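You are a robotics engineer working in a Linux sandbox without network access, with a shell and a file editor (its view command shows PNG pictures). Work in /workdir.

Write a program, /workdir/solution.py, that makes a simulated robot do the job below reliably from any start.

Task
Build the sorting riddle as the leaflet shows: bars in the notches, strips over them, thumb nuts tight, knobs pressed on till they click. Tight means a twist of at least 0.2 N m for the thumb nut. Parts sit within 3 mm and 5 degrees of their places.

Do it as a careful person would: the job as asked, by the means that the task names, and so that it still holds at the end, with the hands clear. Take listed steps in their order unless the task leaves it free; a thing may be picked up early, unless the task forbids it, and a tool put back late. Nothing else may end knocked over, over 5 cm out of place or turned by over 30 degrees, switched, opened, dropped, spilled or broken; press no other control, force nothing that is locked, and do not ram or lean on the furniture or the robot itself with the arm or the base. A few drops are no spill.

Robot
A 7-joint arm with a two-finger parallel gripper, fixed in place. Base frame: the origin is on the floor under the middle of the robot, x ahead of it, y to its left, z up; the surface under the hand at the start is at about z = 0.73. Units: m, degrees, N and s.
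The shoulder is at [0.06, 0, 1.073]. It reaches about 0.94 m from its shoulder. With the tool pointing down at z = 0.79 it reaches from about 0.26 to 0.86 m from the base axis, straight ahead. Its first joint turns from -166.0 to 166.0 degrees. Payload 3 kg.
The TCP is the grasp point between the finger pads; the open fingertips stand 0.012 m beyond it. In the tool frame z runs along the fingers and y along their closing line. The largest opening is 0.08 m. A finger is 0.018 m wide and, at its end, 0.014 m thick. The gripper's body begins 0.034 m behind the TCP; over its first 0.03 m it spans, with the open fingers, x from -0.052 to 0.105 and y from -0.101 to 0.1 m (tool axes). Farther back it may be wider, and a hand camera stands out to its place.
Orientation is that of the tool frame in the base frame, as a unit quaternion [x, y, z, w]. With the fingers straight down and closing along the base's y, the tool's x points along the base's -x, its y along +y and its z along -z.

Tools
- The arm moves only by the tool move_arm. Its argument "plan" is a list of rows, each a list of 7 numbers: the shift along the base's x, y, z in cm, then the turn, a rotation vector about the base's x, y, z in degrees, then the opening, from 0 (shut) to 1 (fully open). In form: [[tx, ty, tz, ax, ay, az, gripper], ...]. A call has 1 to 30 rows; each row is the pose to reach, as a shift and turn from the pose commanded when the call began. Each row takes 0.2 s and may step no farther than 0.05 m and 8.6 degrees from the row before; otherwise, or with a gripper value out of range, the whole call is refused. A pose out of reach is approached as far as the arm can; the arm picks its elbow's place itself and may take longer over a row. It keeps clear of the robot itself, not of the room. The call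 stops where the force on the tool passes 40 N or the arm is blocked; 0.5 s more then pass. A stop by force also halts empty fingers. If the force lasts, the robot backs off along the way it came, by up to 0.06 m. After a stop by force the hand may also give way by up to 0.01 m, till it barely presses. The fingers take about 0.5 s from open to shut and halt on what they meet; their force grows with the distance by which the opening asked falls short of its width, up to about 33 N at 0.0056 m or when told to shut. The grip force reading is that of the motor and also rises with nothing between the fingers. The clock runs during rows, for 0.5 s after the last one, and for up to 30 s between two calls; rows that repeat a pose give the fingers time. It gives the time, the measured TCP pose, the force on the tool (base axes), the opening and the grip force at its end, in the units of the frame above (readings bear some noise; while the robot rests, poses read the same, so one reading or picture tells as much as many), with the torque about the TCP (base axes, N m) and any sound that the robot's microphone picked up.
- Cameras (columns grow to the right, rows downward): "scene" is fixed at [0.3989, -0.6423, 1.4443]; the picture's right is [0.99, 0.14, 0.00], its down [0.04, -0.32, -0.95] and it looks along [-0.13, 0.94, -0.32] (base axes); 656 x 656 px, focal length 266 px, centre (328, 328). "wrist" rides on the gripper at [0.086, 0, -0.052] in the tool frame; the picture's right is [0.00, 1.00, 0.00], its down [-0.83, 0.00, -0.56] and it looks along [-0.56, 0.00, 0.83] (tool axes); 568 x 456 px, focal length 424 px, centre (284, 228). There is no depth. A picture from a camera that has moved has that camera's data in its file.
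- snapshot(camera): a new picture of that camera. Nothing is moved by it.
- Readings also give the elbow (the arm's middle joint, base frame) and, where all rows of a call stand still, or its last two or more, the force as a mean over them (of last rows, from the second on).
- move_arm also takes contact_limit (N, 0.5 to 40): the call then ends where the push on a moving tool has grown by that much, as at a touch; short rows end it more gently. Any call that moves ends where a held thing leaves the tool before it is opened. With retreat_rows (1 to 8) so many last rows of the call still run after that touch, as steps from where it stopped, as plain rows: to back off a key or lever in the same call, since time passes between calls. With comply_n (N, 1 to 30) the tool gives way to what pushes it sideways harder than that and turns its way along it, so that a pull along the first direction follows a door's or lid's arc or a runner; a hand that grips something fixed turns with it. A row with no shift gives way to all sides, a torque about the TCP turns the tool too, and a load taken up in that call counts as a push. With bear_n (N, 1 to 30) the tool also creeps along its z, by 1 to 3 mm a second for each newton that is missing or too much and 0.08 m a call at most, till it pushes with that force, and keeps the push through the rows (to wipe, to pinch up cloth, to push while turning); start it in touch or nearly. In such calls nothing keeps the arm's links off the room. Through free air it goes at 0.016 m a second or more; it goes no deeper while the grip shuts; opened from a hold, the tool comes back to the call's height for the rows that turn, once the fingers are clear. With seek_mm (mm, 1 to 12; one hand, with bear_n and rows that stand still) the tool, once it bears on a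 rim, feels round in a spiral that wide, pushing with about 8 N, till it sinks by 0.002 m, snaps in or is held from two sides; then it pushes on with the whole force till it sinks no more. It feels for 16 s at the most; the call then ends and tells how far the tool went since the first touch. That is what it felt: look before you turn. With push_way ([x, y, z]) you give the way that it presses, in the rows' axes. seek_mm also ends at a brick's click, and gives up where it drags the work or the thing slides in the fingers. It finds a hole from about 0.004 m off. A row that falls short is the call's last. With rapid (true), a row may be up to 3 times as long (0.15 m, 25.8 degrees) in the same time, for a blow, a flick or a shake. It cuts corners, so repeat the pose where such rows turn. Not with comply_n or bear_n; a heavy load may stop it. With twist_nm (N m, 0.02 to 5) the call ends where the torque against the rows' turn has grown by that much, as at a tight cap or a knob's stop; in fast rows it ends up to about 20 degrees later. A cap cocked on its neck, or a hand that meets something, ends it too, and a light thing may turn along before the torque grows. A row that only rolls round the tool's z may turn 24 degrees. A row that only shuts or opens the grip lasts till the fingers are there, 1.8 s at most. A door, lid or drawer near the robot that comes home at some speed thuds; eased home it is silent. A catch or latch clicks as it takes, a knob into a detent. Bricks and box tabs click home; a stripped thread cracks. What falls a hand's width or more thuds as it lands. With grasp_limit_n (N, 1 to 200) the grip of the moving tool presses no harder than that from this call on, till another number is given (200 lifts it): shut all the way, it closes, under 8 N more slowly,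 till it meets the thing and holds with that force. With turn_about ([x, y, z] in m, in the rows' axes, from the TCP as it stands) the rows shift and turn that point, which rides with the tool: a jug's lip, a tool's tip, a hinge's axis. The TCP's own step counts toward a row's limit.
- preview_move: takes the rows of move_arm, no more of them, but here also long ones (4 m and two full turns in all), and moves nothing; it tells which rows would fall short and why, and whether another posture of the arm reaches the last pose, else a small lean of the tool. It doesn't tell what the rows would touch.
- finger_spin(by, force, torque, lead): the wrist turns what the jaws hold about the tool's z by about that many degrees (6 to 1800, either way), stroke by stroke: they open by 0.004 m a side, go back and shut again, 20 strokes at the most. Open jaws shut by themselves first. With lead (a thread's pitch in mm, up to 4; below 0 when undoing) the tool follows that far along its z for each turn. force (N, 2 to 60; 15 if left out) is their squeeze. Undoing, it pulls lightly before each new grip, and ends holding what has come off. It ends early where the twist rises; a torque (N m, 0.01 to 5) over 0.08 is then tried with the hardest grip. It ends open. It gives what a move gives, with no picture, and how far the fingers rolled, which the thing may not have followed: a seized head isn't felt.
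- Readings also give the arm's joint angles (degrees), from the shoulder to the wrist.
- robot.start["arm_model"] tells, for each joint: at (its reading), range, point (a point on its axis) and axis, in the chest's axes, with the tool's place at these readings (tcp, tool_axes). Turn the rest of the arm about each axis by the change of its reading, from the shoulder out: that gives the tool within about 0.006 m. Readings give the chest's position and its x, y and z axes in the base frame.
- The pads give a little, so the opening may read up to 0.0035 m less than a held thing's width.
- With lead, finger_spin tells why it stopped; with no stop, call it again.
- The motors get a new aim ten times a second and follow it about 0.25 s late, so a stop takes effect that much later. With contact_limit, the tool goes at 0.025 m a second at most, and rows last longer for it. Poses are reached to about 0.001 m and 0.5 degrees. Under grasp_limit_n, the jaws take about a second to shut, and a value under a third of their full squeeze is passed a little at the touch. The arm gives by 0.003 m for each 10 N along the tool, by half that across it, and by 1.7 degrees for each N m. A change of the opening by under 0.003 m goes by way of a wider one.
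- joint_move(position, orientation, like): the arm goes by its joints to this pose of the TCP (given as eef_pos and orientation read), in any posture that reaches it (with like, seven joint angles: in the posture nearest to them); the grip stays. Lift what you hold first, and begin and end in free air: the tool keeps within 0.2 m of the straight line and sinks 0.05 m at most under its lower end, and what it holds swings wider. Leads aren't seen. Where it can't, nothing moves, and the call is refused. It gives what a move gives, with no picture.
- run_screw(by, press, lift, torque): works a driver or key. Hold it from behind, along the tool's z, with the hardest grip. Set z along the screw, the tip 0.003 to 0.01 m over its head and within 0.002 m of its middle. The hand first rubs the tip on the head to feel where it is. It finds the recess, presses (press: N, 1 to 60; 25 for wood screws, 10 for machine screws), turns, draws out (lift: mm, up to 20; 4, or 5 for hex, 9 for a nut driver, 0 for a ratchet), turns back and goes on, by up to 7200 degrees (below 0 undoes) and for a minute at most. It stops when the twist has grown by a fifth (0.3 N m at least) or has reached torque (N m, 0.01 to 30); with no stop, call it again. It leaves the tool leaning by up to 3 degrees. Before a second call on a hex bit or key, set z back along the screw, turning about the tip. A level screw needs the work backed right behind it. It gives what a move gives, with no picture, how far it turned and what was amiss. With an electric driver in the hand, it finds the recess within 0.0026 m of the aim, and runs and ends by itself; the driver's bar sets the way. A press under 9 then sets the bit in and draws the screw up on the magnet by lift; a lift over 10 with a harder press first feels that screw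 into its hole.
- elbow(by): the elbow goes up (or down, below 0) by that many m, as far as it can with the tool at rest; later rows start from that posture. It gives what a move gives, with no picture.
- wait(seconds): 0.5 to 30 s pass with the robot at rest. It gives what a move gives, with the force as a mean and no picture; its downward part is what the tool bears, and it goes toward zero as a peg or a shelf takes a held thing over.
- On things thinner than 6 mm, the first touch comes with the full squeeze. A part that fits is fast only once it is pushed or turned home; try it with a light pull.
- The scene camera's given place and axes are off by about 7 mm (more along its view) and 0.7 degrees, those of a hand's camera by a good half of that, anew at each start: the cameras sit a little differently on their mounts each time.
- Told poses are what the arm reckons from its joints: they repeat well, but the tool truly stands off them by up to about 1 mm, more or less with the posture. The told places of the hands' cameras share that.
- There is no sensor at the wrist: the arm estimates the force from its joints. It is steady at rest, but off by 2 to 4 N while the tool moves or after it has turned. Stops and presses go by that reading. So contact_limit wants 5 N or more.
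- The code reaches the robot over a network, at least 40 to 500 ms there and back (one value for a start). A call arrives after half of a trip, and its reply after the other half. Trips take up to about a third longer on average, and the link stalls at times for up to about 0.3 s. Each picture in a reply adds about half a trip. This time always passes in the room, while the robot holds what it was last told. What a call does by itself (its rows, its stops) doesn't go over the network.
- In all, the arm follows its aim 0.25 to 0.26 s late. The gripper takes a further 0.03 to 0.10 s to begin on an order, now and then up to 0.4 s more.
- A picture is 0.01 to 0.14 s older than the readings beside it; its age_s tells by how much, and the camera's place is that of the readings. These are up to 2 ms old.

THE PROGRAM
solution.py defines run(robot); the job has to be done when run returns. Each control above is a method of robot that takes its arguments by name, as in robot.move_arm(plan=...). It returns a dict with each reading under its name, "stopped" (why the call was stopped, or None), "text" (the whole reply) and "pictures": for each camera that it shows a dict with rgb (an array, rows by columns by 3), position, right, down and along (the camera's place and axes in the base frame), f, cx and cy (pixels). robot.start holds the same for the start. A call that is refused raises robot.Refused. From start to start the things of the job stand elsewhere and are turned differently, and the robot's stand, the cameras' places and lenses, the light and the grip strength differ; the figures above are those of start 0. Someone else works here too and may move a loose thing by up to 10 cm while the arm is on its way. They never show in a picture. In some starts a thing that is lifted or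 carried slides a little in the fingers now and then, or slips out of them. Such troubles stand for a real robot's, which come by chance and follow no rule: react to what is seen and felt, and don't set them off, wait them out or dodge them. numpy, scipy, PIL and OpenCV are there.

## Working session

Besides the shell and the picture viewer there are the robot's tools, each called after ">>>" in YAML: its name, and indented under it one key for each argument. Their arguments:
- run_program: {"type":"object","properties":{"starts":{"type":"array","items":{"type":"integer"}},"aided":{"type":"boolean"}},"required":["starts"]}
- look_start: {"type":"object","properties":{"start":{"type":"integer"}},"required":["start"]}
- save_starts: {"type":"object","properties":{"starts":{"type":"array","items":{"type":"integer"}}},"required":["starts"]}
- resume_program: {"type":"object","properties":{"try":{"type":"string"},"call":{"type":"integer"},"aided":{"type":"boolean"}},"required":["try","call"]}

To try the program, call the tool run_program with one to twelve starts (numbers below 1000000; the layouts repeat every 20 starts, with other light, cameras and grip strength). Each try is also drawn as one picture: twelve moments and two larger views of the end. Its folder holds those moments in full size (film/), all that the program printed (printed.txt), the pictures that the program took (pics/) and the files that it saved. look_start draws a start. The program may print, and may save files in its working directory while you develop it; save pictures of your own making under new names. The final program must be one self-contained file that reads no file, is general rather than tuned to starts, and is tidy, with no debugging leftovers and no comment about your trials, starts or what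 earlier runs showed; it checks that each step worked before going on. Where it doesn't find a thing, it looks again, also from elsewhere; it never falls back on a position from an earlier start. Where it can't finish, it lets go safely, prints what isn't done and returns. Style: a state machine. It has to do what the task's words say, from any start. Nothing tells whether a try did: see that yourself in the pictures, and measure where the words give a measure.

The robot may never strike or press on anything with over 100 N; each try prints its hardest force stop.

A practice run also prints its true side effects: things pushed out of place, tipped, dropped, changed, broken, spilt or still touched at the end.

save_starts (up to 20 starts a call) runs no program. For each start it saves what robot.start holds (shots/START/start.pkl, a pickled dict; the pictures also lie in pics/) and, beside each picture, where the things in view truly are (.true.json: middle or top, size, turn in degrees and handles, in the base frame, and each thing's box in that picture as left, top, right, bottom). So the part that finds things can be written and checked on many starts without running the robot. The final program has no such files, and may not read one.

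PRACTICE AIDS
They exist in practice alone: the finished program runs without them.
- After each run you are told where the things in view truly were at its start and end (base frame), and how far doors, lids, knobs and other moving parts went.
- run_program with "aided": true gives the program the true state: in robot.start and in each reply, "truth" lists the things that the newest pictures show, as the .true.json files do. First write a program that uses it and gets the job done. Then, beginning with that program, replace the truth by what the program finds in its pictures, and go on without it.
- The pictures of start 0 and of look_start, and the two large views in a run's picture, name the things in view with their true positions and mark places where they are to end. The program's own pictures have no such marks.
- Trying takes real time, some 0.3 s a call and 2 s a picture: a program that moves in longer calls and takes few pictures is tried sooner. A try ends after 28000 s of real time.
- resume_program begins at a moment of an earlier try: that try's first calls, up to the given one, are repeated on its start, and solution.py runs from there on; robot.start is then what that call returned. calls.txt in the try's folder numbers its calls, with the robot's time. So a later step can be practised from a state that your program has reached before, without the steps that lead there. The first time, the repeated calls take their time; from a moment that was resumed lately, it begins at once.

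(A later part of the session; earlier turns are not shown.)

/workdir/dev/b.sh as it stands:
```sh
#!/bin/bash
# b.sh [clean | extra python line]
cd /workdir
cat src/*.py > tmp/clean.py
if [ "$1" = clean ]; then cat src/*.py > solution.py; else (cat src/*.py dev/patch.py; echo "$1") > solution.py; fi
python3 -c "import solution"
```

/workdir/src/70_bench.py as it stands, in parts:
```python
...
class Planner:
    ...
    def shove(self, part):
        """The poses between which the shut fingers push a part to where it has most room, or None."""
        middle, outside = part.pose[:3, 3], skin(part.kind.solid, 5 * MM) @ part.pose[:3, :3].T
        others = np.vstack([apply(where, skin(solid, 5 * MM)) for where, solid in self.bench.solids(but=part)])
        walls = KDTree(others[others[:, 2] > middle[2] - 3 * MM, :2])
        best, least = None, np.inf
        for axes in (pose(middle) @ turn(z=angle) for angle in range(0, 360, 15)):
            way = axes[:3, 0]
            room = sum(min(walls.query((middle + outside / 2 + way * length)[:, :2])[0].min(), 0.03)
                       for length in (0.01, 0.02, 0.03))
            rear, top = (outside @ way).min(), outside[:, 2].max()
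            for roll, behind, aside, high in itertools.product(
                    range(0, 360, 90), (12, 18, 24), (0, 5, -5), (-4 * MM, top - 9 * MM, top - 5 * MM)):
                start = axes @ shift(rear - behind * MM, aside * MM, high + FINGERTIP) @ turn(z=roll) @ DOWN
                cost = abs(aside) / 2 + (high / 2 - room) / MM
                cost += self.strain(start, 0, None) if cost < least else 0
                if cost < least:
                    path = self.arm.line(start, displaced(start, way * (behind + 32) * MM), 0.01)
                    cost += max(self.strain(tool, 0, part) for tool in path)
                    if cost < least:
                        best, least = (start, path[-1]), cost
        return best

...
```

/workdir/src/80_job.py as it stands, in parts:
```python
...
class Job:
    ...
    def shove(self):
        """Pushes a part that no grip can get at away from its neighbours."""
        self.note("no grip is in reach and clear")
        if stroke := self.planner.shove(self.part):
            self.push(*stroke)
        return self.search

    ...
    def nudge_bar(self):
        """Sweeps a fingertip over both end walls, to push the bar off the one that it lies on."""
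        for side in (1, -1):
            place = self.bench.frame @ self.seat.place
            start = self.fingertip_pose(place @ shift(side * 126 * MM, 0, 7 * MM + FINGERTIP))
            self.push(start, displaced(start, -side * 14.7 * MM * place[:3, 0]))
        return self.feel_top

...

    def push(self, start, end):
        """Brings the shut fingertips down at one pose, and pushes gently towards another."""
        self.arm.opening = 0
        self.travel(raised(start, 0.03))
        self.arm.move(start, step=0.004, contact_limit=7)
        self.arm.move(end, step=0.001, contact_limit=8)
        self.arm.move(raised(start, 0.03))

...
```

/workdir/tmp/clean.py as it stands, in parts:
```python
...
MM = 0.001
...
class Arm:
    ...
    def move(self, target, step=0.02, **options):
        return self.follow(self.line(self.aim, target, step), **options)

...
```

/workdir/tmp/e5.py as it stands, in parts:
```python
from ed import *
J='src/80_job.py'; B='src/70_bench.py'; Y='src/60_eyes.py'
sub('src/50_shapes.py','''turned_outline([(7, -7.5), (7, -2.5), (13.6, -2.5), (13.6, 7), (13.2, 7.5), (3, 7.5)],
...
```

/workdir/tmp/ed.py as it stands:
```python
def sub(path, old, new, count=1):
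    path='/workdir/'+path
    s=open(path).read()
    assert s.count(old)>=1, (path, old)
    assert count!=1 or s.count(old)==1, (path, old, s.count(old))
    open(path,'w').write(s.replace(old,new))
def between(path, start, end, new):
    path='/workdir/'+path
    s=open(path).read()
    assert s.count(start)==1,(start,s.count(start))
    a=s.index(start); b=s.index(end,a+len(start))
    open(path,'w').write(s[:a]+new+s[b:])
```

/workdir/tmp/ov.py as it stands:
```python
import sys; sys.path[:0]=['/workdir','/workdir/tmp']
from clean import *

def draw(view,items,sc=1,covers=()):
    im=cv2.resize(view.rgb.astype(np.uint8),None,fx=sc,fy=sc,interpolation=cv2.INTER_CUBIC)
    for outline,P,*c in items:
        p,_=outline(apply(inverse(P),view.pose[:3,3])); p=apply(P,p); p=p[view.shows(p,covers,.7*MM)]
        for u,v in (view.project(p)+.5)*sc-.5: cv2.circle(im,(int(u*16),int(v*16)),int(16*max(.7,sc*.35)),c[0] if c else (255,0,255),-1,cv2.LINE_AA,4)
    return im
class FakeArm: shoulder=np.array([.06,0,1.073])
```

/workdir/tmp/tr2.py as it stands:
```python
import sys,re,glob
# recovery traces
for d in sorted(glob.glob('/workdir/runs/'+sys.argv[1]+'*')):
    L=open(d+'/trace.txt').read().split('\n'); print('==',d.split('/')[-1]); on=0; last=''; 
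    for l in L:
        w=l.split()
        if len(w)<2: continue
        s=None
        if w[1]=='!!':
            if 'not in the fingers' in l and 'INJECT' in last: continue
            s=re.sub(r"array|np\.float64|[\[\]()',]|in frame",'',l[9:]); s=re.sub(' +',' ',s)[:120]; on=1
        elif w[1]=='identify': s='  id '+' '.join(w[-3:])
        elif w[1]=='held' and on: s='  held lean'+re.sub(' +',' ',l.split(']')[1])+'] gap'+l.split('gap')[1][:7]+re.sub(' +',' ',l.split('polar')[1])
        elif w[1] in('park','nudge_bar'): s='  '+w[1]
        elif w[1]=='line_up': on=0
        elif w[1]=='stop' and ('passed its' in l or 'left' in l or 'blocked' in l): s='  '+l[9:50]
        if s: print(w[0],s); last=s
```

```bash
cd /workdir; grep -v "fit\|identify\|frame \[ *-\?[0-9.]* .*\] -\?[0-9.]*$" runs/035_start49/trace.txt | cut -c1-170 | head -50; echo; grep -v "fit\|identify" runs/034_start40/trace.txt | cut -c1-170 | head -12
```

```text
  889 search knob 2 t491
  916 !!  examine v4 tilt 73 in frame [-73.4 -59.5  43.7] [('err', array([ 0.2,  0.3, -1.1]), 'tilt', 74)]
  916 shove knob 2 t523
  916 !! knob 2: no grip is in reach and clear
  955    stop r 24: touch [] [590.4 432.7 798.3] F [ 0.4 -0.5  2.8] gap 0.0
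  956 search knob 2 t557
  985 !!  examine v9 tilt 73 in frame [-70.2 -59.9  43.8] [('err', array([ 0.2, -0.2, -1. ]), 'tilt', 73)]
  985 shove knob 2 t589
  985 !! knob 2: no grip is in reach and clear
 1023    stop r 24: touch [] [587.8 435.9 799. ] F [ 1.2 -1.   2.4] gap 0.0
 1024 search knob 2 t619
 1052 !!  examine v14 tilt 74 in frame [-67.4 -59.8  44.3] [('err', array([ 0.1, -0.2, -0.5]), 'tilt', 73)]
 1052 shove knob 2 t651
 1052 !! knob 2: no grip is in reach and clear
 1089    stop r 10: touch [] [580.2 442.1 801.5] F [-1.1 -0.8  2.9] gap 0.0
 1090 search knob 2 t682
 1116 !!  examine v19 tilt 73 in frame [-63.1 -59.6  43.4] [('err', array([-0.1, -0.4, -1.4]), 'tilt', 73)]
 1116 shove knob 2 t712
 1116 !! knob 2: no grip is in reach and clear
 1148    stop r 24: touch [] [573.9 439.8 796.7] F [ 0.6 -1.2  3.3] gap 0.0
 1149 search knob 2 t735
 1178 !!  examine v24 tilt 73 in frame [-61.  -59.9  43.9] [('err', array([-0.3,  0.4, -0.9]), 'tilt', 73)]
 1178 shove knob 2 t767
 1178 !! knob 2: no grip is in reach and clear
 1211    stop r 9: touch [] [568.3 444.7 798.5] F [-0.7 -2.7  4.6] gap 0.0
 1212 search knob 2 t790
 1239 !!  examine v29 tilt 73 in frame [-59.8 -59.9  43.5] [('err', array([-0.2,  0.2, -1.3]), 'tilt', 73)]
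 1239 pick knob 2 t817
 1257    held [-5.   0.  13.3] [ -0.  -59.8   0.1] gap 0.0261 30.7 polar [ 42.1 -16.7  10.3 188.1] stretch 0.650
 1257 park knob 2 t825
 1269    stop r 11: touch [] [626.7 220.5 760.7] F [-0.1 -1.7  0.8] gap 0.0261
 1272 search knob 2 t843
 1298 !!  examine v36 tilt 0 in frame [-268.    66.9   16.3] [('err', array([ 0.1, -0.5, -0.5]), 'tilt', 0)]
 1298 pick knob 2 t866
 1314    held [-0.4  0.  11.4] [-0.  -0.2  0.2] gap 0.0261 30.9 polar [ 21.2  -0.2  -0.1 126. ] stretch 0.533
 1314 carry knob 2 t872
 1319 line_up knob 2 t875
 1323 press_knob knob 2 t878
 1326    stop r 12: touch ['heard: snap'] [546.1 518.7 793.6] F [ 1.3 -1.6 -1.6] gap 0.0261
 1326    lowered to -0.2 F [ 1.3 -1.6 -1.6]
 1329 check_seat knob 2 t887
 1330 feel_top knob 2 t888
 1336    stop r 10: touch [] [544.9 518.9 812.7] F [-1.1 -0.7  1.1] gap 0.0
 1336 inspect knob 2 t892
 1345 !! The riddle is built.

  715 search thumb nut 4 t382
  742 !!  examine v4 tilt 90 in frame [-119.7  -46.3   26. ] [('err', array([-0.3,  0.8, -0.6]), 'tilt', 90)]
  742 shove thumb nut 4 t418
  742 !! thumb nut 4: no grip is in reach and clear
  742 search thumb nut 4 t448
  800 !!  examine v9 tilt 90 in frame [-120.1  -46.    26.6] [('err', array([-0.3,  0.4, -0.1]), 'tilt', 90)]
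  800 shove thumb nut 4 t499
  800 !! thumb nut 4: no grip is in reach and clear
  850 search thumb nut 4 t550
  877 !!  examine v14 tilt 90 in frame [-120.3 -130.7   11.6] [('err', array([-0.1, -0.1, -1.1]), 'tilt', 90)]
  877 pick thumb nut 4 t576
  896    held [ 0.8  0.  14.2] [  0.1 -65.2  -0.2] gap 0.0251 42.3 polar [ 29.9  28.3  -8.9 110. ] stretch 0.684
```

```bash
cd /workdir/tmp && python3 - <<'E'
from ed import *
sub('src/70_bench.py','(0, 5, -5), (-4 * MM','(0, 4, -4, 8, -8), (-4 * MM')
sub('src/80_job.py','self.push(*stroke)','self.push(*stroke, force=15)')
sub('src/80_job.py','place[:3, 0]))\n','place[:3, 0]), force=8)\n')
sub('src/80_job.py','def push(self, start, end):','def push(self, start, end, force):')
sub('src/80_job.py','self.arm.move(end, step=0.001, contact_limit=8)','self.arm.move(end, step=0.001, contact_limit=force)')
E
cd ..; dev/b.sh "INJECT={'bar':.45,'clamp strip':.8}; NASTY=.4; QUICK=1; STOP_AT='start_nut'
$(cat dev/inject.py)"
```

```text
(no output)
```

>>> run_program:
  starts: [61,62,67,70,75,79]
  aided: true

```text
start 61: the program ran to its end; ended at 970 s after 591 calls; force stops 0; side effects: none; picture: runs/036_start61/film.png
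truly, at the start (base frame, m): aluminium bar middle [0.501, 0.175, 0.753], turned 0.0 degrees; aluminium bar middle [0.535, 0.178, 0.753], turned 0.0 degrees; aluminium bar middle [0.568, 0.182, 0.753], turned 0.0 degrees; aluminium bar middle [0.602, 0.185, 0.753], turned 0.0 degrees; aluminium bar middle [0.636, 0.189, 0.753], turned 0.0 degrees; aluminium bar middle [0.67, 0.192, 0.753], turned 0.0 degrees; aluminium bar middle [0.704, 0.195, 0.753], turned 0.0 degrees; clamp strip middle [0.405, -0.078, 0.735], turned 69.0 degrees; clamp strip middle [0.488, -0.528, 0.735], turned 38.0 degrees; thumb nut middle [0.768, -0.271, 0.737], turned 20.0 degrees; thumb nut middle [0.789, -0.331, 0.737], turned 106.0 degrees; thumb nut middle [0.479, -0.246, 0.737], turned 22.0 degrees; thumb nut middle [0.453, -0.412, 0.737], turned 3.0 degrees; red knob middle [0.742, -0.431, 0.747], turned -162.0 degrees; red knob middle [0.567, -0.289, 0.747], turned -118.0 degrees; bar rest middle [0.602, 0.185, 0.741], turned -84.0 degrees
truly, at the end (base frame, m): aluminium bar middle [0.583, -0.003, 0.769], turned -90.0 degrees; aluminium bar middle [0.534, 0.178, 0.753], turned -158.0 degrees; aluminium bar middle [0.618, -0.12, 0.76], turned -132.0 degrees; aluminium bar middle [0.658, -0.12, 0.76], turned -131.0 degrees; aluminium bar middle [0.638, -0.12, 0.76], turned -131.0 degrees; aluminium bar middle [0.678, -0.12, 0.76], turned -131.0 degrees; aluminium bar middle [0.704, 0.195, 0.753], turned -156.0 degrees; clamp strip middle [0.405, -0.078, 0.735], turned 69.0 degrees; clamp strip middle [0.488, -0.528, 0.735], turned 38.0 degrees; thumb nut middle [0.768, -0.271, 0.737], turned 20.0 degrees; thumb nut middle [0.789, -0.331, 0.737], turned 106.0 degrees; thumb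 nut middle [0.479, -0.246, 0.737], turned 22.0 degrees; thumb nut middle [0.453, -0.412, 0.737], turned 3.0 degrees; red knob middle [0.742, -0.431, 0.747], turned -162.0 degrees; red knob middle [0.567, -0.289, 0.747], turned -118.0 degrees; leaflet middle [0.907, 0.005, 0.863], turned -71.0 degrees
bar 5: the part is not in the fingers
bar 5: no grip is in reach and clear
bar 5: no grip is in reach and clear
bar 5: no grip is in reach and clear
bar 5: no grip is in reach and clear
bar 5: no grip is in reach and clear
bar 5: no grip is in reach and clear
bar 5: no grip is in reach and clear
bar 5: no grip is in reach and clear
Gave up: no grip is in reach and clear. Not done: bar 5, bar 6, bar 7, clamp strip 1, clamp strip 2, thumb nut 1, thumb nut 2, thumb nut 3, thumb nut 4, knob 1, knob 2.
real 1390 s

start 62: the program ran to its end; ended at 698 s after 337 calls; force stops 0; side effects: none; picture: runs/036_start62/film.png
truly, at the start (base frame, m): aluminium bar middle [0.288, 0.496, 0.753], turned 0.0 degrees; aluminium bar middle [0.318, 0.512, 0.753], turned 0.0 degrees; aluminium bar middle [0.348, 0.528, 0.753], turned 0.0 degrees; aluminium bar middle [0.378, 0.544, 0.753], turned 0.0 degrees; aluminium bar middle [0.408, 0.56, 0.753], turned 0.0 degrees; aluminium bar middle [0.438, 0.576, 0.753], turned 0.0 degrees; aluminium bar middle [0.468, 0.592, 0.753], turned 0.0 degrees; clamp strip middle [0.807, -0.035, 0.735], turned -154.0 degrees; clamp strip middle [0.707, 0.197, 0.735], turned 41.0 degrees; thumb nut middle [0.469, 0.225, 0.737], turned 27.0 degrees; thumb nut middle [0.545, 0.032, 0.737], turned -14.0 degrees; thumb nut middle [0.507, 0.18, 0.737], turned -126.0 degrees; thumb nut middle [0.716, 0.04, 0.737], turned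 83.0 degrees; red knob middle [0.895, 0.296, 0.747], turned 79.0 degrees; red knob middle [0.785, 0.153, 0.747], turned 116.0 degrees
truly, at the end (base frame, m): aluminium bar middle [0.288, 0.496, 0.753], turned 21.0 degrees; aluminium bar middle [0.318, 0.512, 0.753], turned 21.0 degrees; aluminium bar middle [0.571, 0.429, 0.762], turned 135.0 degrees; aluminium bar middle [0.378, 0.544, 0.753], turned 21.0 degrees; aluminium bar middle [0.408, 0.56, 0.753], turned 21.0 degrees; aluminium bar middle [0.438, 0.576, 0.753], turned 21.0 degrees; aluminium bar middle [0.635, 0.395, 0.76], turned -97.0 degrees; clamp strip middle [0.707, 0.197, 0.735], turned 41.0 degrees; thumb nut middle [0.469, 0.225, 0.737], turned 27.0 degrees; thumb nut middle [0.545, 0.032, 0.737], turned -14.0 degrees; thumb nut middle [0.507, 0.18, 0.737], turned -126.0 degrees; thumb nut middle [0.716, 0.04, 0.737], turned 83.0 degrees; red knob middle [0.895, 0.296, 0.747], turned 79.0 degrees; leaflet middle [0.812, 0.589, 0.863], turned -53.0 degrees; bar rest middle [0.378, 0.544, 0.741], turned -62.0 degrees; riddle frame middle [0.593, 0.352, 0.757], turned -45.0 degrees
bar 2: the part is not in the fingers
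bar 2: no grip is in reach and clear
bar 2: no grip is in reach and clear
bar 2: no grip is in reach and clear
bar 2: no grip is in reach and clear
bar 2: no grip is in reach and clear
bar 2: no grip is in reach and clear
bar 2: no grip is in reach and clear
bar 2: no grip is in reach and clear
Gave up: no grip is in reach and clear. Not done: bar 2, bar 3, bar 4, bar 5, bar 6, bar 7, clamp strip 1, clamp strip 2, thumb nut 1, thumb nut 2, thumb nut 3, thumb nut 4, knob 1, knob 2.
real 990 s

start 67: the program ran to its end; ended at 1274 s after 686 calls; force stops 0; side effects: none; picture: runs/036_start67/film.png
truly, at the start (base frame, m): aluminium bar middle [0.241, 0.576, 0.753], turned 0.0 degrees; aluminium bar middle [0.275, 0.582, 0.753], turned 0.0 degrees; aluminium bar middle [0.308, 0.589, 0.753], turned 0.0 degrees; aluminium bar middle [0.341, 0.596, 0.753], turned 0.0 degrees; aluminium bar middle [0.375, 0.603, 0.753], turned 0.0 degrees; aluminium bar middle [0.408, 0.61, 0.753], turned 0.0 degrees; aluminium bar middle [0.441, 0.617, 0.753], turned 0.0 degrees; clamp strip middle [0.66, 0.26, 0.735], turned 43.0 degrees; clamp strip middle [0.749, 0.256, 0.735], turned 43.0 degrees; thumb nut middle [0.442, 0.259, 0.737], turned -100.0 degrees; thumb nut middle [0.925, 0.149, 0.737], turned 68.0 degrees; thumb nut middle [0.549, 0.051, 0.737], turned 21.0 degrees; thumb nut middle [0.774, 0.192, 0.737], turned 48.0 degrees; red knob middle [0.875, 0.25, 0.747], turned -150.0 degrees; red knob middle [0.664, 0.111, 0.747], turned 80.0 degrees; riddle frame middle [0.557, 0.387, 0.757], turned -45.0 degrees
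truly, at the end (base frame, m): aluminium bar middle [0.241, 0.576, 0.753], turned 7.0 degrees; aluminium bar middle [0.275, 0.582, 0.753], turned 7.0 degrees; aluminium bar middle [0.6, 0.43, 0.76], turned -106.0 degrees; aluminium bar middle [0.341, 0.596, 0.753], turned 7.0 degrees; aluminium bar middle [0.375, 0.603, 0.753], turned 7.0 degrees; aluminium bar middle [0.523, 0.47, 0.768], turned 30.0 degrees; aluminium bar middle [0.586, 0.416, 0.76], turned -102.0 degrees; clamp strip middle [0.66, 0.26, 0.735], turned 43.0 degrees; riddle frame middle [0.557, 0.387, 0.757], turned -45.0 degrees; leaflet middle [0.746, 0.628, 0.863], turned -44.0 degrees; bar rest middle [0.341, 0.596, 0.741], turned -78.0 degrees
bar 2: the part is not in the fingers
bar 2: no grip is in reach and clear
bar 2: no grip is in reach and clear
bar 2: no grip is in reach and clear
bar 2: the part is not where it was
bar 2: no grip is in reach and clear
bar 3: the part is not in the fingers
bar 3: no grip is in reach and clear
bar 3: no grip is in reach and clear
bar 3: the part is not where it was
bar 3: no grip is in reach and clear
bar 3: no grip is in reach and clear
bar 3: the part is not where it was
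bar 3: the part is not where it was
bar 3: the part is not where it was
Gave up: the part is not where it was. Not done: bar 3, bar 4, bar 5, bar 6, bar 7, clamp strip 1, clamp strip 2, thumb nut 1, thumb nut 2, thumb nut 3, thumb nut 4, knob 1, knob 2.
real 1793 s

start 70: the program ran to its end; ended at 896 s after 452 calls; force stops 1, the hardest at 40 N; side effects: none; picture: runs/036_start70/film.png
truly, at the start (base frame, m): aluminium bar middle [0.076, 0.66, 0.753], turned 0.0 degrees; aluminium bar middle [0.104, 0.68, 0.753], turned 0.0 degrees; aluminium bar middle [0.132, 0.699, 0.753], turned 0.0 degrees; aluminium bar middle [0.16, 0.718, 0.753], turned 0.0 degrees; aluminium bar middle [0.188, 0.738, 0.753], turned 0.0 degrees; aluminium bar middle [0.216, 0.757, 0.753], turned 0.0 degrees; aluminium bar middle [0.244, 0.777, 0.753], turned 0.0 degrees; clamp strip middle [0.468, 0.362, 0.735], turned 53.0 degrees; clamp strip middle [0.556, 0.124, 0.735], turned 28.0 degrees; thumb nut middle [0.724, 0.462, 0.737], turned -130.0 degrees; thumb nut middle [0.351, 0.279, 0.737], turned -117.0 degrees; thumb nut middle [0.742, 0.375, 0.737], turned 158.0 degrees; thumb nut middle [0.242, 0.476, 0.737], turned 55.0 degrees; red knob middle [0.521, 0.616, 0.747], turned -114.0 degrees; red knob middle [0.567, 0.494, 0.747], turned 43.0 degrees
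truly, at the end (base frame, m): aluminium bar middle [0.409, 0.593, 0.76], turned -159.0 degrees; aluminium bar middle [0.104, 0.68, 0.753], turned 24.0 degrees; aluminium bar middle [0.132, 0.699, 0.753], turned 24.0 degrees; aluminium bar middle [0.16, 0.718, 0.753], turned 24.0 degrees; aluminium bar middle [0.188, 0.738, 0.753], turned 24.0 degrees; aluminium bar middle [0.411, 0.564, 0.755], turned 49.0 degrees; aluminium bar middle [0.423, 0.607, 0.76], turned -160.0 degrees; clamp strip middle [0.468, 0.362, 0.735], turned 53.0 degrees; clamp strip middle [0.556, 0.124, 0.735], turned 28.0 degrees; thumb nut middle [0.724, 0.462, 0.737], turned -130.0 degrees; thumb nut middle [0.351, 0.279, 0.737], turned -117.0 degrees; thumb nut middle [0.242, 0.476, 0.737], turned 55.0 degrees; red knob middle [0.521, 0.616, 0.747], turned -114.0 degrees; red knob middle [0.567, 0.494, 0.747], turned 43.0 degrees; leaflet middle [0.595, 0.813, 0.863], turned -50.0 degrees; riddle frame middle [0.38, 0.564, 0.757], turned -45.0 degrees
bar 3: the part is not in the fingers
bar 3: the part is not where it was
bar 3: the arm did not get there (stopped in row 5: the force on the tool passed its limit at 40 N (the readings are from after the stop); the commanded pose is now the measured one)
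bar 3: no grip is in reach and clear
bar 3: no grip is in reach and clear
bar 3: no grip is in reach and clear
bar 3: no grip is in reach and clear
bar 3: there is no place to look from
bar 3: there is no place to look from
Gave up: there is no place to look from. Not done: bar 3, bar 4, bar 5, bar 6, bar 7, clamp strip 1, clamp strip 2, thumb nut 1, thumb nut 2, thumb nut 3, thumb nut 4, knob 1, knob 2.
real 1328 s

start 75: the program ran to its end; ended at 1304 s after 1035 calls; force stops 0; side effects: none; picture: runs/036_start75/film.png
truly, at the start (base frame, m): aluminium bar middle [0.305, 0.574, 0.753], turned 0.0 degrees; aluminium bar middle [0.329, 0.598, 0.753], turned 0.0 degrees; aluminium bar middle [0.354, 0.622, 0.753], turned 0.0 degrees; aluminium bar middle [0.378, 0.645, 0.753], turned 0.0 degrees; aluminium bar middle [0.403, 0.669, 0.753], turned 0.0 degrees; aluminium bar middle [0.427, 0.693, 0.753], turned 0.0 degrees; aluminium bar middle [0.452, 0.716, 0.753], turned 0.0 degrees; clamp strip middle [0.335, 0.281, 0.735], turned -46.0 degrees; clamp strip middle [0.582, 0.188, 0.735], turned -138.0 degrees; thumb nut middle [0.75, 0.344, 0.737], turned -104.0 degrees; thumb nut middle [0.478, 0.022, 0.737], turned -175.0 degrees; thumb nut middle [0.722, 0.436, 0.737], turned -36.0 degrees; thumb nut middle [0.821, 0.007, 0.737], turned -26.0 degrees; red knob middle [0.733, 0.102, 0.747], turned 104.0 degrees; red knob middle [0.675, 0.037, 0.747], turned -50.0 degrees; bar rest middle [0.378, 0.645, 0.741], turned -46.0 degrees
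truly, at the end (base frame, m): aluminium bar middle [0.571, 0.402, 0.76], turned -81.0 degrees; aluminium bar middle [0.557, 0.387, 0.76], turned 149.0 degrees; aluminium bar middle [0.543, 0.373, 0.76], turned 148.0 degrees; aluminium bar middle [0.529, 0.36, 0.76], turned -78.0 degrees; aluminium bar middle [0.6, 0.43, 0.76], turned 162.0 degrees; aluminium bar middle [0.585, 0.417, 0.76], turned -135.0 degrees; aluminium bar middle [0.515, 0.345, 0.761], turned -135.0 degrees; clamp strip middle [0.437, 0.483, 0.735], turned 47.0 degrees; clamp strip middle [0.582, 0.188, 0.735], turned -138.0 degrees; thumb nut middle [0.478, 0.022, 0.737], turned -175.0 degrees; riddle frame middle [0.557, 0.388, 0.757], turned -45.0 degrees; bar rest middle [0.378, 0.645, 0.741], turned -46.0 degrees; leaflet middle [0.798, 0.612, 0.863], turned -51.0 degrees
bar 1: the part is not in the fingers
bar 1: there is no clear path
bar 1: there is no clear path
bar 1: there is no clear path
bar 2: the part is not in the fingers
bar 4: the part is not in the fingers
clamp strip 1: the part is not in the fingers
clamp strip 1: there is no clear path
clamp strip 1: there is no clear path
clamp strip 1: there is no clear path
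clamp strip 1: there is no clear path
clamp strip 1: there is no clear path
clamp strip 1: there is no clear path
clamp strip 1: there is no clear path
clamp strip 1: there is no clear path
Gave up: there is no clear path. Not done: clamp strip 1, clamp strip 2, thumb nut 1, thumb nut 2, thumb nut 3, thumb nut 4, knob 1, knob 2.
real 1624 s

start 79: the program ran to its end; ended at 804 s after 590 calls; force stops 0; side effects: none; picture: runs/036_start79/film.png
truly, at the start (base frame, m): aluminium bar middle [0.227, 0.453, 0.753], turned 0.0 degrees; aluminium bar middle [0.238, 0.484, 0.753], turned 0.0 degrees; aluminium bar middle [0.25, 0.516, 0.753], turned 0.0 degrees; aluminium bar middle [0.262, 0.548, 0.753], turned 0.0 degrees; aluminium bar middle [0.274, 0.58, 0.753], turned 0.0 degrees; aluminium bar middle [0.286, 0.612, 0.753], turned 0.0 degrees; aluminium bar middle [0.297, 0.644, 0.753], turned 0.0 degrees; clamp strip middle [0.829, 0.036, 0.735], turned 25.0 degrees; clamp strip middle [0.802, 0.324, 0.735], turned 157.0 degrees; thumb nut middle [0.641, 0.205, 0.737], turned 77.0 degrees; thumb nut middle [0.711, 0.467, 0.737], turned 109.0 degrees; thumb nut middle [0.789, 0.223, 0.737], turned -154.0 degrees; thumb nut middle [0.712, 0.24, 0.737], turned 40.0 degrees; red knob middle [0.539, 0.185, 0.747], turned 145.0 degrees; red knob middle [0.721, 0.059, 0.747], turned 56.0 degrees; riddle frame middle [0.522, 0.423, 0.757], turned -45.0 degrees
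truly, at the end (base frame, m): aluminium bar middle [0.564, 0.466, 0.76], turned -173.0 degrees; aluminium bar middle [0.238, 0.484, 0.753], turned -23.0 degrees; aluminium bar middle [0.25, 0.516, 0.753], turned -23.0 degrees; aluminium bar middle [0.262, 0.548, 0.753], turned -23.0 degrees; aluminium bar middle [0.274, 0.58, 0.753], turned -23.0 degrees; aluminium bar middle [0.286, 0.612, 0.753], turned -23.0 degrees; aluminium bar middle [0.604, 0.399, 0.763], turned 19.0 degrees; clamp strip middle [0.829, 0.036, 0.735], turned 25.0 degrees; clamp strip middle [0.802, 0.324, 0.735], turned 157.0 degrees; thumb nut middle [0.641, 0.205, 0.737], turned 77.0 degrees; thumb nut middle [0.711, 0.467, 0.737], turned 109.0 degrees; thumb nut middle [0.789, 0.223, 0.737], turned -154.0 degrees; thumb nut middle [0.712, 0.24, 0.737], turned 40.0 degrees; red knob middle [0.539, 0.185, 0.747], turned 145.0 degrees; red knob middle [0.721, 0.059, 0.747], turned 56.0 degrees; leaflet middle [0.686, 0.704, 0.863], turned -49.0 degrees
bar 2: the part is not in the fingers
bar 2: no grip is in reach and clear
bar 2: the part is not where it was
bar 2: no grip is in reach and clear
bar 2: the part is not where it was
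bar 2: it is not in its place
bar 2: no grip is in reach and clear
bar 2: the fingers met something on the way down
bar 2: no grip is in reach and clear
Gave up: no grip is in reach and clear. Not done: bar 2, bar 3, bar 4, bar 5, bar 6, bar 7, clamp strip 1, clamp strip 2, thumb nut 1, thumb nut 2, thumb nut 3, thumb nut 4, knob 1, knob 2.
real 1250 s
```

```bash
cd /workdir; for s in 61 62 67 70 75 79; do python3 tmp/tr2.py 036_start$s | grep -v "  id \|no grip is" | awk '{k=$0; sub(/^[0-9]+ /,"",k); k=substr(k,1,9)} k!=p || k !~ /preview/ {print} {p=k}' | cut -c1-150 | head -17; done
```

```text
== 036_start61
50 preview 21 -9.1 9.9 1.2 -83.1 0.488 row 16 17 18 19 20 21 row 16: joint 2 7 at its end 1 is at the shoulder; short by 0.
50 preview 16 -9.1 9.9 1.2 -83.1 0.488 row 12 13 14 15 16 row 12: joint 7 at its end 1 is at the shoulder; short by 0.004 m
50 preview 20 -6.1 -0. -0. -86. 0.478 row 15 16 17 18 19 20 row 15: joint 7 at its end 1 is at the shoulder; short by 0.004
50 preview 17 -6.1 -0. -0. -86. 0.478 row 12 13 14 15 16 17 row 12: joint 7 at its end 1 is at the shoulder; short by 0.007
50 preview 21 -12.1 19.7 3.5 -80. 0.503 row 16 17 18 19 20 21 row 16: joint 2 7 at its end 1 is at the shoulder; short by 0
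50 preview 16 -12.1 19.7 3.5 -80. 0.503 row 12 13 14 15 16 row 12: joint 2 7 at its end 1 is at the shoulder; short by 0.00
50 preview 20 -2.8 -12. -0.1 -89.4 0.476 row 14 15 16 17 18 19 20 row 14: joint 7 at its end 1 is at the shoulder; short by
50 preview 16 -2.8 -12. -0.1 -89.4 0.476 row 11 12 13 14 15 16 row 11: joint 7 at its end 1 is at the shoulder; short by 0.
50 preview 22 -15.1 29.2 6.7 -77.1 0.524 row 17 18 19 20 21 22 row 17: joint 2 7 at its end 1 is at the shoulder; short by 
50 preview 16 -15.1 29.2 6.7 -77.1 0.524 row 12 13 14 15 16 row 12: joint 2 7 at its end 1 is at the shoulder; short by 0.0
148   held lean [0.2 0. 0.1] gap 0.0091 [14.2 0.3 -0.2 81.6] stretch 0.555
273 INJECT bar 5 11 15
317  examine v34 NONE 142.3 -177.8 12.7 err 117.6 142.2 -16.8 tilt 90
348  examine v37 tilt 2 161.1 -178.8 8.2 err 92.5 -154. -14.3 tilt 90
386 unwind -110.8 -17.4 108.0 -> 4.6 6.9 0.9
443  examine v42 tilt 5 15. -244. 37.8 err 183.9 15. 8.3 tilt 90
== 036_start62
148 INJECT bar 2 13 17
193  examine v25 NONE 40.6 -227.3 13.1 err 90.1 147.1 -16.6 tilt 90
239  examine v28 tilt 0 46.6 -230.9 11.3 err 88.3 153.9 -18.3 tilt 90
292  examine v33 tilt 3 53.1 -236.3 12.8 err 87.5 162.2 -16.8 tilt 90
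354  examine v38 tilt 1 -62.9 -215.4 11.2 err 154.8 65.4 -18.4 tilt 90
425  examine v43 tilt 1 -75.2 -219.3 16.8 err 166.3 59.5 -12.9 tilt 90
489  examine v48 tilt 2 122.6 -250.3 7.7 err 112.2 187.3 -23.9 tilt 105
554  examine v53 tilt 3 -65. -218. 7.4 err 158.2 65.8 -22.3 tilt 90
620  examine v58 tilt 2 118.8 -245. 12.3 err 111.2 180.8 -19.3 tilt 105
677  examine v63 tilt 0 3.2 -229.7 16.9 err 118.2 122.3 -12.8 tilt 90
== 036_start67
165 INJECT bar 2 15 19
214  examine v25 tilt 9 23. -34.1 21.2 err -0.1 -1.3 -3.8 tilt 101
304  examine v30 tilt 5 -37.8 -211. 10.6 err 134.1 79.6 -19.5 tilt 90
371  examine v35 tilt 0 129.2 -211.8 10.9 err 16.6 198.4 -19.2 tilt 90
442  examine v40 tilt 19 35.9 -42.1 46.1 err -3.5 13.5 21.1 tilt 101
466 bar 2: the part is not where it was
506  examine v46 tilt 5 -39.6 -202. 22.5 err 129. 72. -7.6 tilt 90
593  examine v51 tilt 14 29.8 -38.2 28.7 err -1.9 6.4 3.7 tilt 101
616   held lean [0.3 0.2 0.2] gap 0.0084 [ 46.6 13.4 0.1 -96.3] stretch 0.588
616   park
616 preview 16 55. 0.2 -0.3 99.6 0.340 row 13 14 15 16 row 13: joint 7 at its end 1 is at the shoulder; short by 0.002 m and
616 preview 20 55. 0.2 -0.3 99.6 0.340 row 15 16 17 18 19 20 row 15: joint 2 7 at its end 1 is at the shoulder; short by 0.0
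616 preview 16 51.6 0.2 -0.3 99.3 0.353 row 14 15 16 row 14: joint 7 at its end 1 is at the shoulder; short by 0.003 m and 9
616 preview 20 51.6 0.2 -0.3 99.3 0.353 row 16 17 18 19 20 row 16: joint 7 at its end 1 is at the shoulder; short by 0.005 m
616 preview 17 60.7 0.2 -0.3 99.2 0.355 row 14 15 16 17 row 14: joint 7 at its end 1 is at the shoulder; short by 0.004 m an
616 preview 21 60.7 0.2 -0.3 99.2 0.355 row 16 17 18 19 20 21 row 16: the arm would meet the robots body; short by 0.007 m a
== 036_start70
212 INJECT bar 3 nasty 16 20
263  examine v28 tilt 12 -54.2 -18.3 29.5 err 22.6 -22.5 4.5 tilt 79
300 bar 3: the part is not where it was
341  examine v34 NONE 92.3 -236. 12.9 err 59.2 189. -17.1 tilt 90
383  examine v37 NONE -33.6 -220.6 19.9 err 137.2 89. -10.1 tilt 90
432  examine v40 NONE -21.1 -21.1 61.9 err 1.2 3. 36.9 tilt 79
472  examine v43 tilt 0 14.1 -10.2 -4. err -31.4 20.2 -28.9 tilt 79
506   stop r 5: the force on the tool passed it
507 bar 3: the arm did not get there stopped in row 5: the force on the tool passed its limit at 40 N the readings are from 
549  examine v48 tilt 3 4.8 -214.8 25.8 err 106. 112. -4.2 tilt 90
616  examine v53 NONE -67.4 -221.6 19.9 err 161.8 65.8 -10.1 tilt 90
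658  examine v56 NONE 59.9 -232.8 19.9 err 79.8 163.8 -10.1 tilt 90
694  examine v59 tilt 0 31.1 -14.9 5.2 err -40.1 3.5 -24.8 tilt 90
783  examine v64 tilt 1 28.4 -232.5 10.4 err 101.9 141.3 -19.6 tilt 90
839  examine v69 tilt 16 -198.2 -341.4 41.7 err 339. 57.8 11.8 tilt 90
839 preview 14 43.6 -0. -12. -0.2 0.698 row 13 14 row 13: joint 7 at its end 1 is at the shoulder; short by 0.003 m and 129.
== 036_start75
125 INJECT bar 1 nasty 11 15
170  examine v22 tilt 0 128. -145.2 5.3 err -0.3 1.8 0.6 tilt 90
170 preview 22 51.5 -0.1 0. -97.5 0.694 row 12 13 14 15 16 17 18 19 20 21 22 row 12: joint 7 at its end 1 is at the shoulder
170 preview 16 51.5 -0.1 0. -97.5 0.694 row 9 10 11 12 13 14 15 16 row 9: joint 7 at its end 1 is at the shoulder; short by 
170 preview 20 51.5 -0.1 0. -97.5 0.694 row 11 12 13 14 15 16 17 18 19 20 row 11: joint 7 at its end 1 is at the shoulder; s
170 bar 1: there is no clear path
231  examine v27 tilt 0 128.1 -144. 4.9 err -1.1 1.1 0.3 tilt 90
231 preview 22 52.2 -0.2 0. -97.3 0.694 row 13 14 15 16 17 18 19 20 21 22 row 13: joint 7 at its end 1 is at the shoulder; s
231 preview 16 52.2 -0.2 0. -97.3 0.694 row 9 10 11 12 13 14 15 16 row 9: joint 7 at its end 1 is at the shoulder; short by 
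231 preview 20 52.2 -0.2 0. -97.3 0.694 row 12 13 14 15 16 17 18 19 20 row 12: joint 7 at its end 1 is at the shoulder; shor
231 bar 1: there is no clear path
293  examine v32 tilt 0 127.9 -143.9 5. err -1.1 0.9 0.4 tilt 90
293 preview 22 52.8 -0.2 0. -97.9 0.695 row 13 14 15 16 17 18 19 20 21 22 row 13: joint 7 at its end 1 is at the shoulder; s
293 preview 16 52.8 -0.2 0. -97.9 0.695 row 9 10 11 12 13 14 15 16 row 9: joint 7 at its end 1 is at the shoulder; short by 
293 preview 20 52.8 -0.2 0. -97.9 0.695 row 12 13 14 15 16 17 18 19 20 row 12: joint 7 at its end 1 is at the shoulder; shor
293 bar 1: there is no clear path
== 036_start79
145 INJECT bar 2 13 17
187  examine v25 NONE 62.9 -38.8 62. err 3.6 -4.2 30.8 tilt 105
223  examine v28 tilt 4 -12.1 -218.2 23.8 err 120.4 103. -6.4 tilt 90
286  examine v33 tilt 4 71.1 -33.8 12.2 err -5.7 -1.9 -19. tilt 105
310 bar 2: the part is not where it was
347  examine v39 tilt 0 141.1 -220. 15.8 err 67.2 176.4 -25.4 tilt 90
414  examine v44 tilt 3 -108.1 -226.1 46.9 err 194. 40.8 16.7 tilt 90
449 bar 2: the part is not where it was
490  examine v50 tilt 6 -1.8 -56.7 38.2 err -1. -4.1 8.1 tilt 90
524   held lean [ 0.1 -0.3 0.3] gap 0.0084 [ 47. 5.9 0.5 -89.1] stretch 0.599
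524   park
551   held lean [ 0.3 0. -0.1] gap 0.0084 [22.4 -0. -0.3 96.2] stretch 0.344
585 preview 13 40.2 -6.1 -7.9 142.3 0.541 row 12 13 row 12: joint 7 at its end 1 is at the shoulder; short by 0.001 m and 65
585 preview 21 40.2 -6.1 -7.9 142.3 0.541 row 16 17 18 19 20 21 row 16: joint 7 at its end 1 is at the shoulder; short by 0.
585 preview 13 38.6 0. 0. 143.9 0.593 row 12 13 row 12: joint 7 at its end 1 is at the shoulder; short by 0.002 m and 68.0 d
585 preview 21 38.6 0. 0. 143.9 0.593 row 16 17 18 19 20 21 row 16: joint 7 at its end 1 is at the shoulder; short by 0.002 
```

```bash
cd /workdir && dev/b.sh clean; cd tmp && python3 lv.py o.png 036_start62:21,22,27 036_start61:31,41 036_start79:24 036_start67:24 036_start70:27,42 cols=3 sc=0.8
```

```text
(no output)
```

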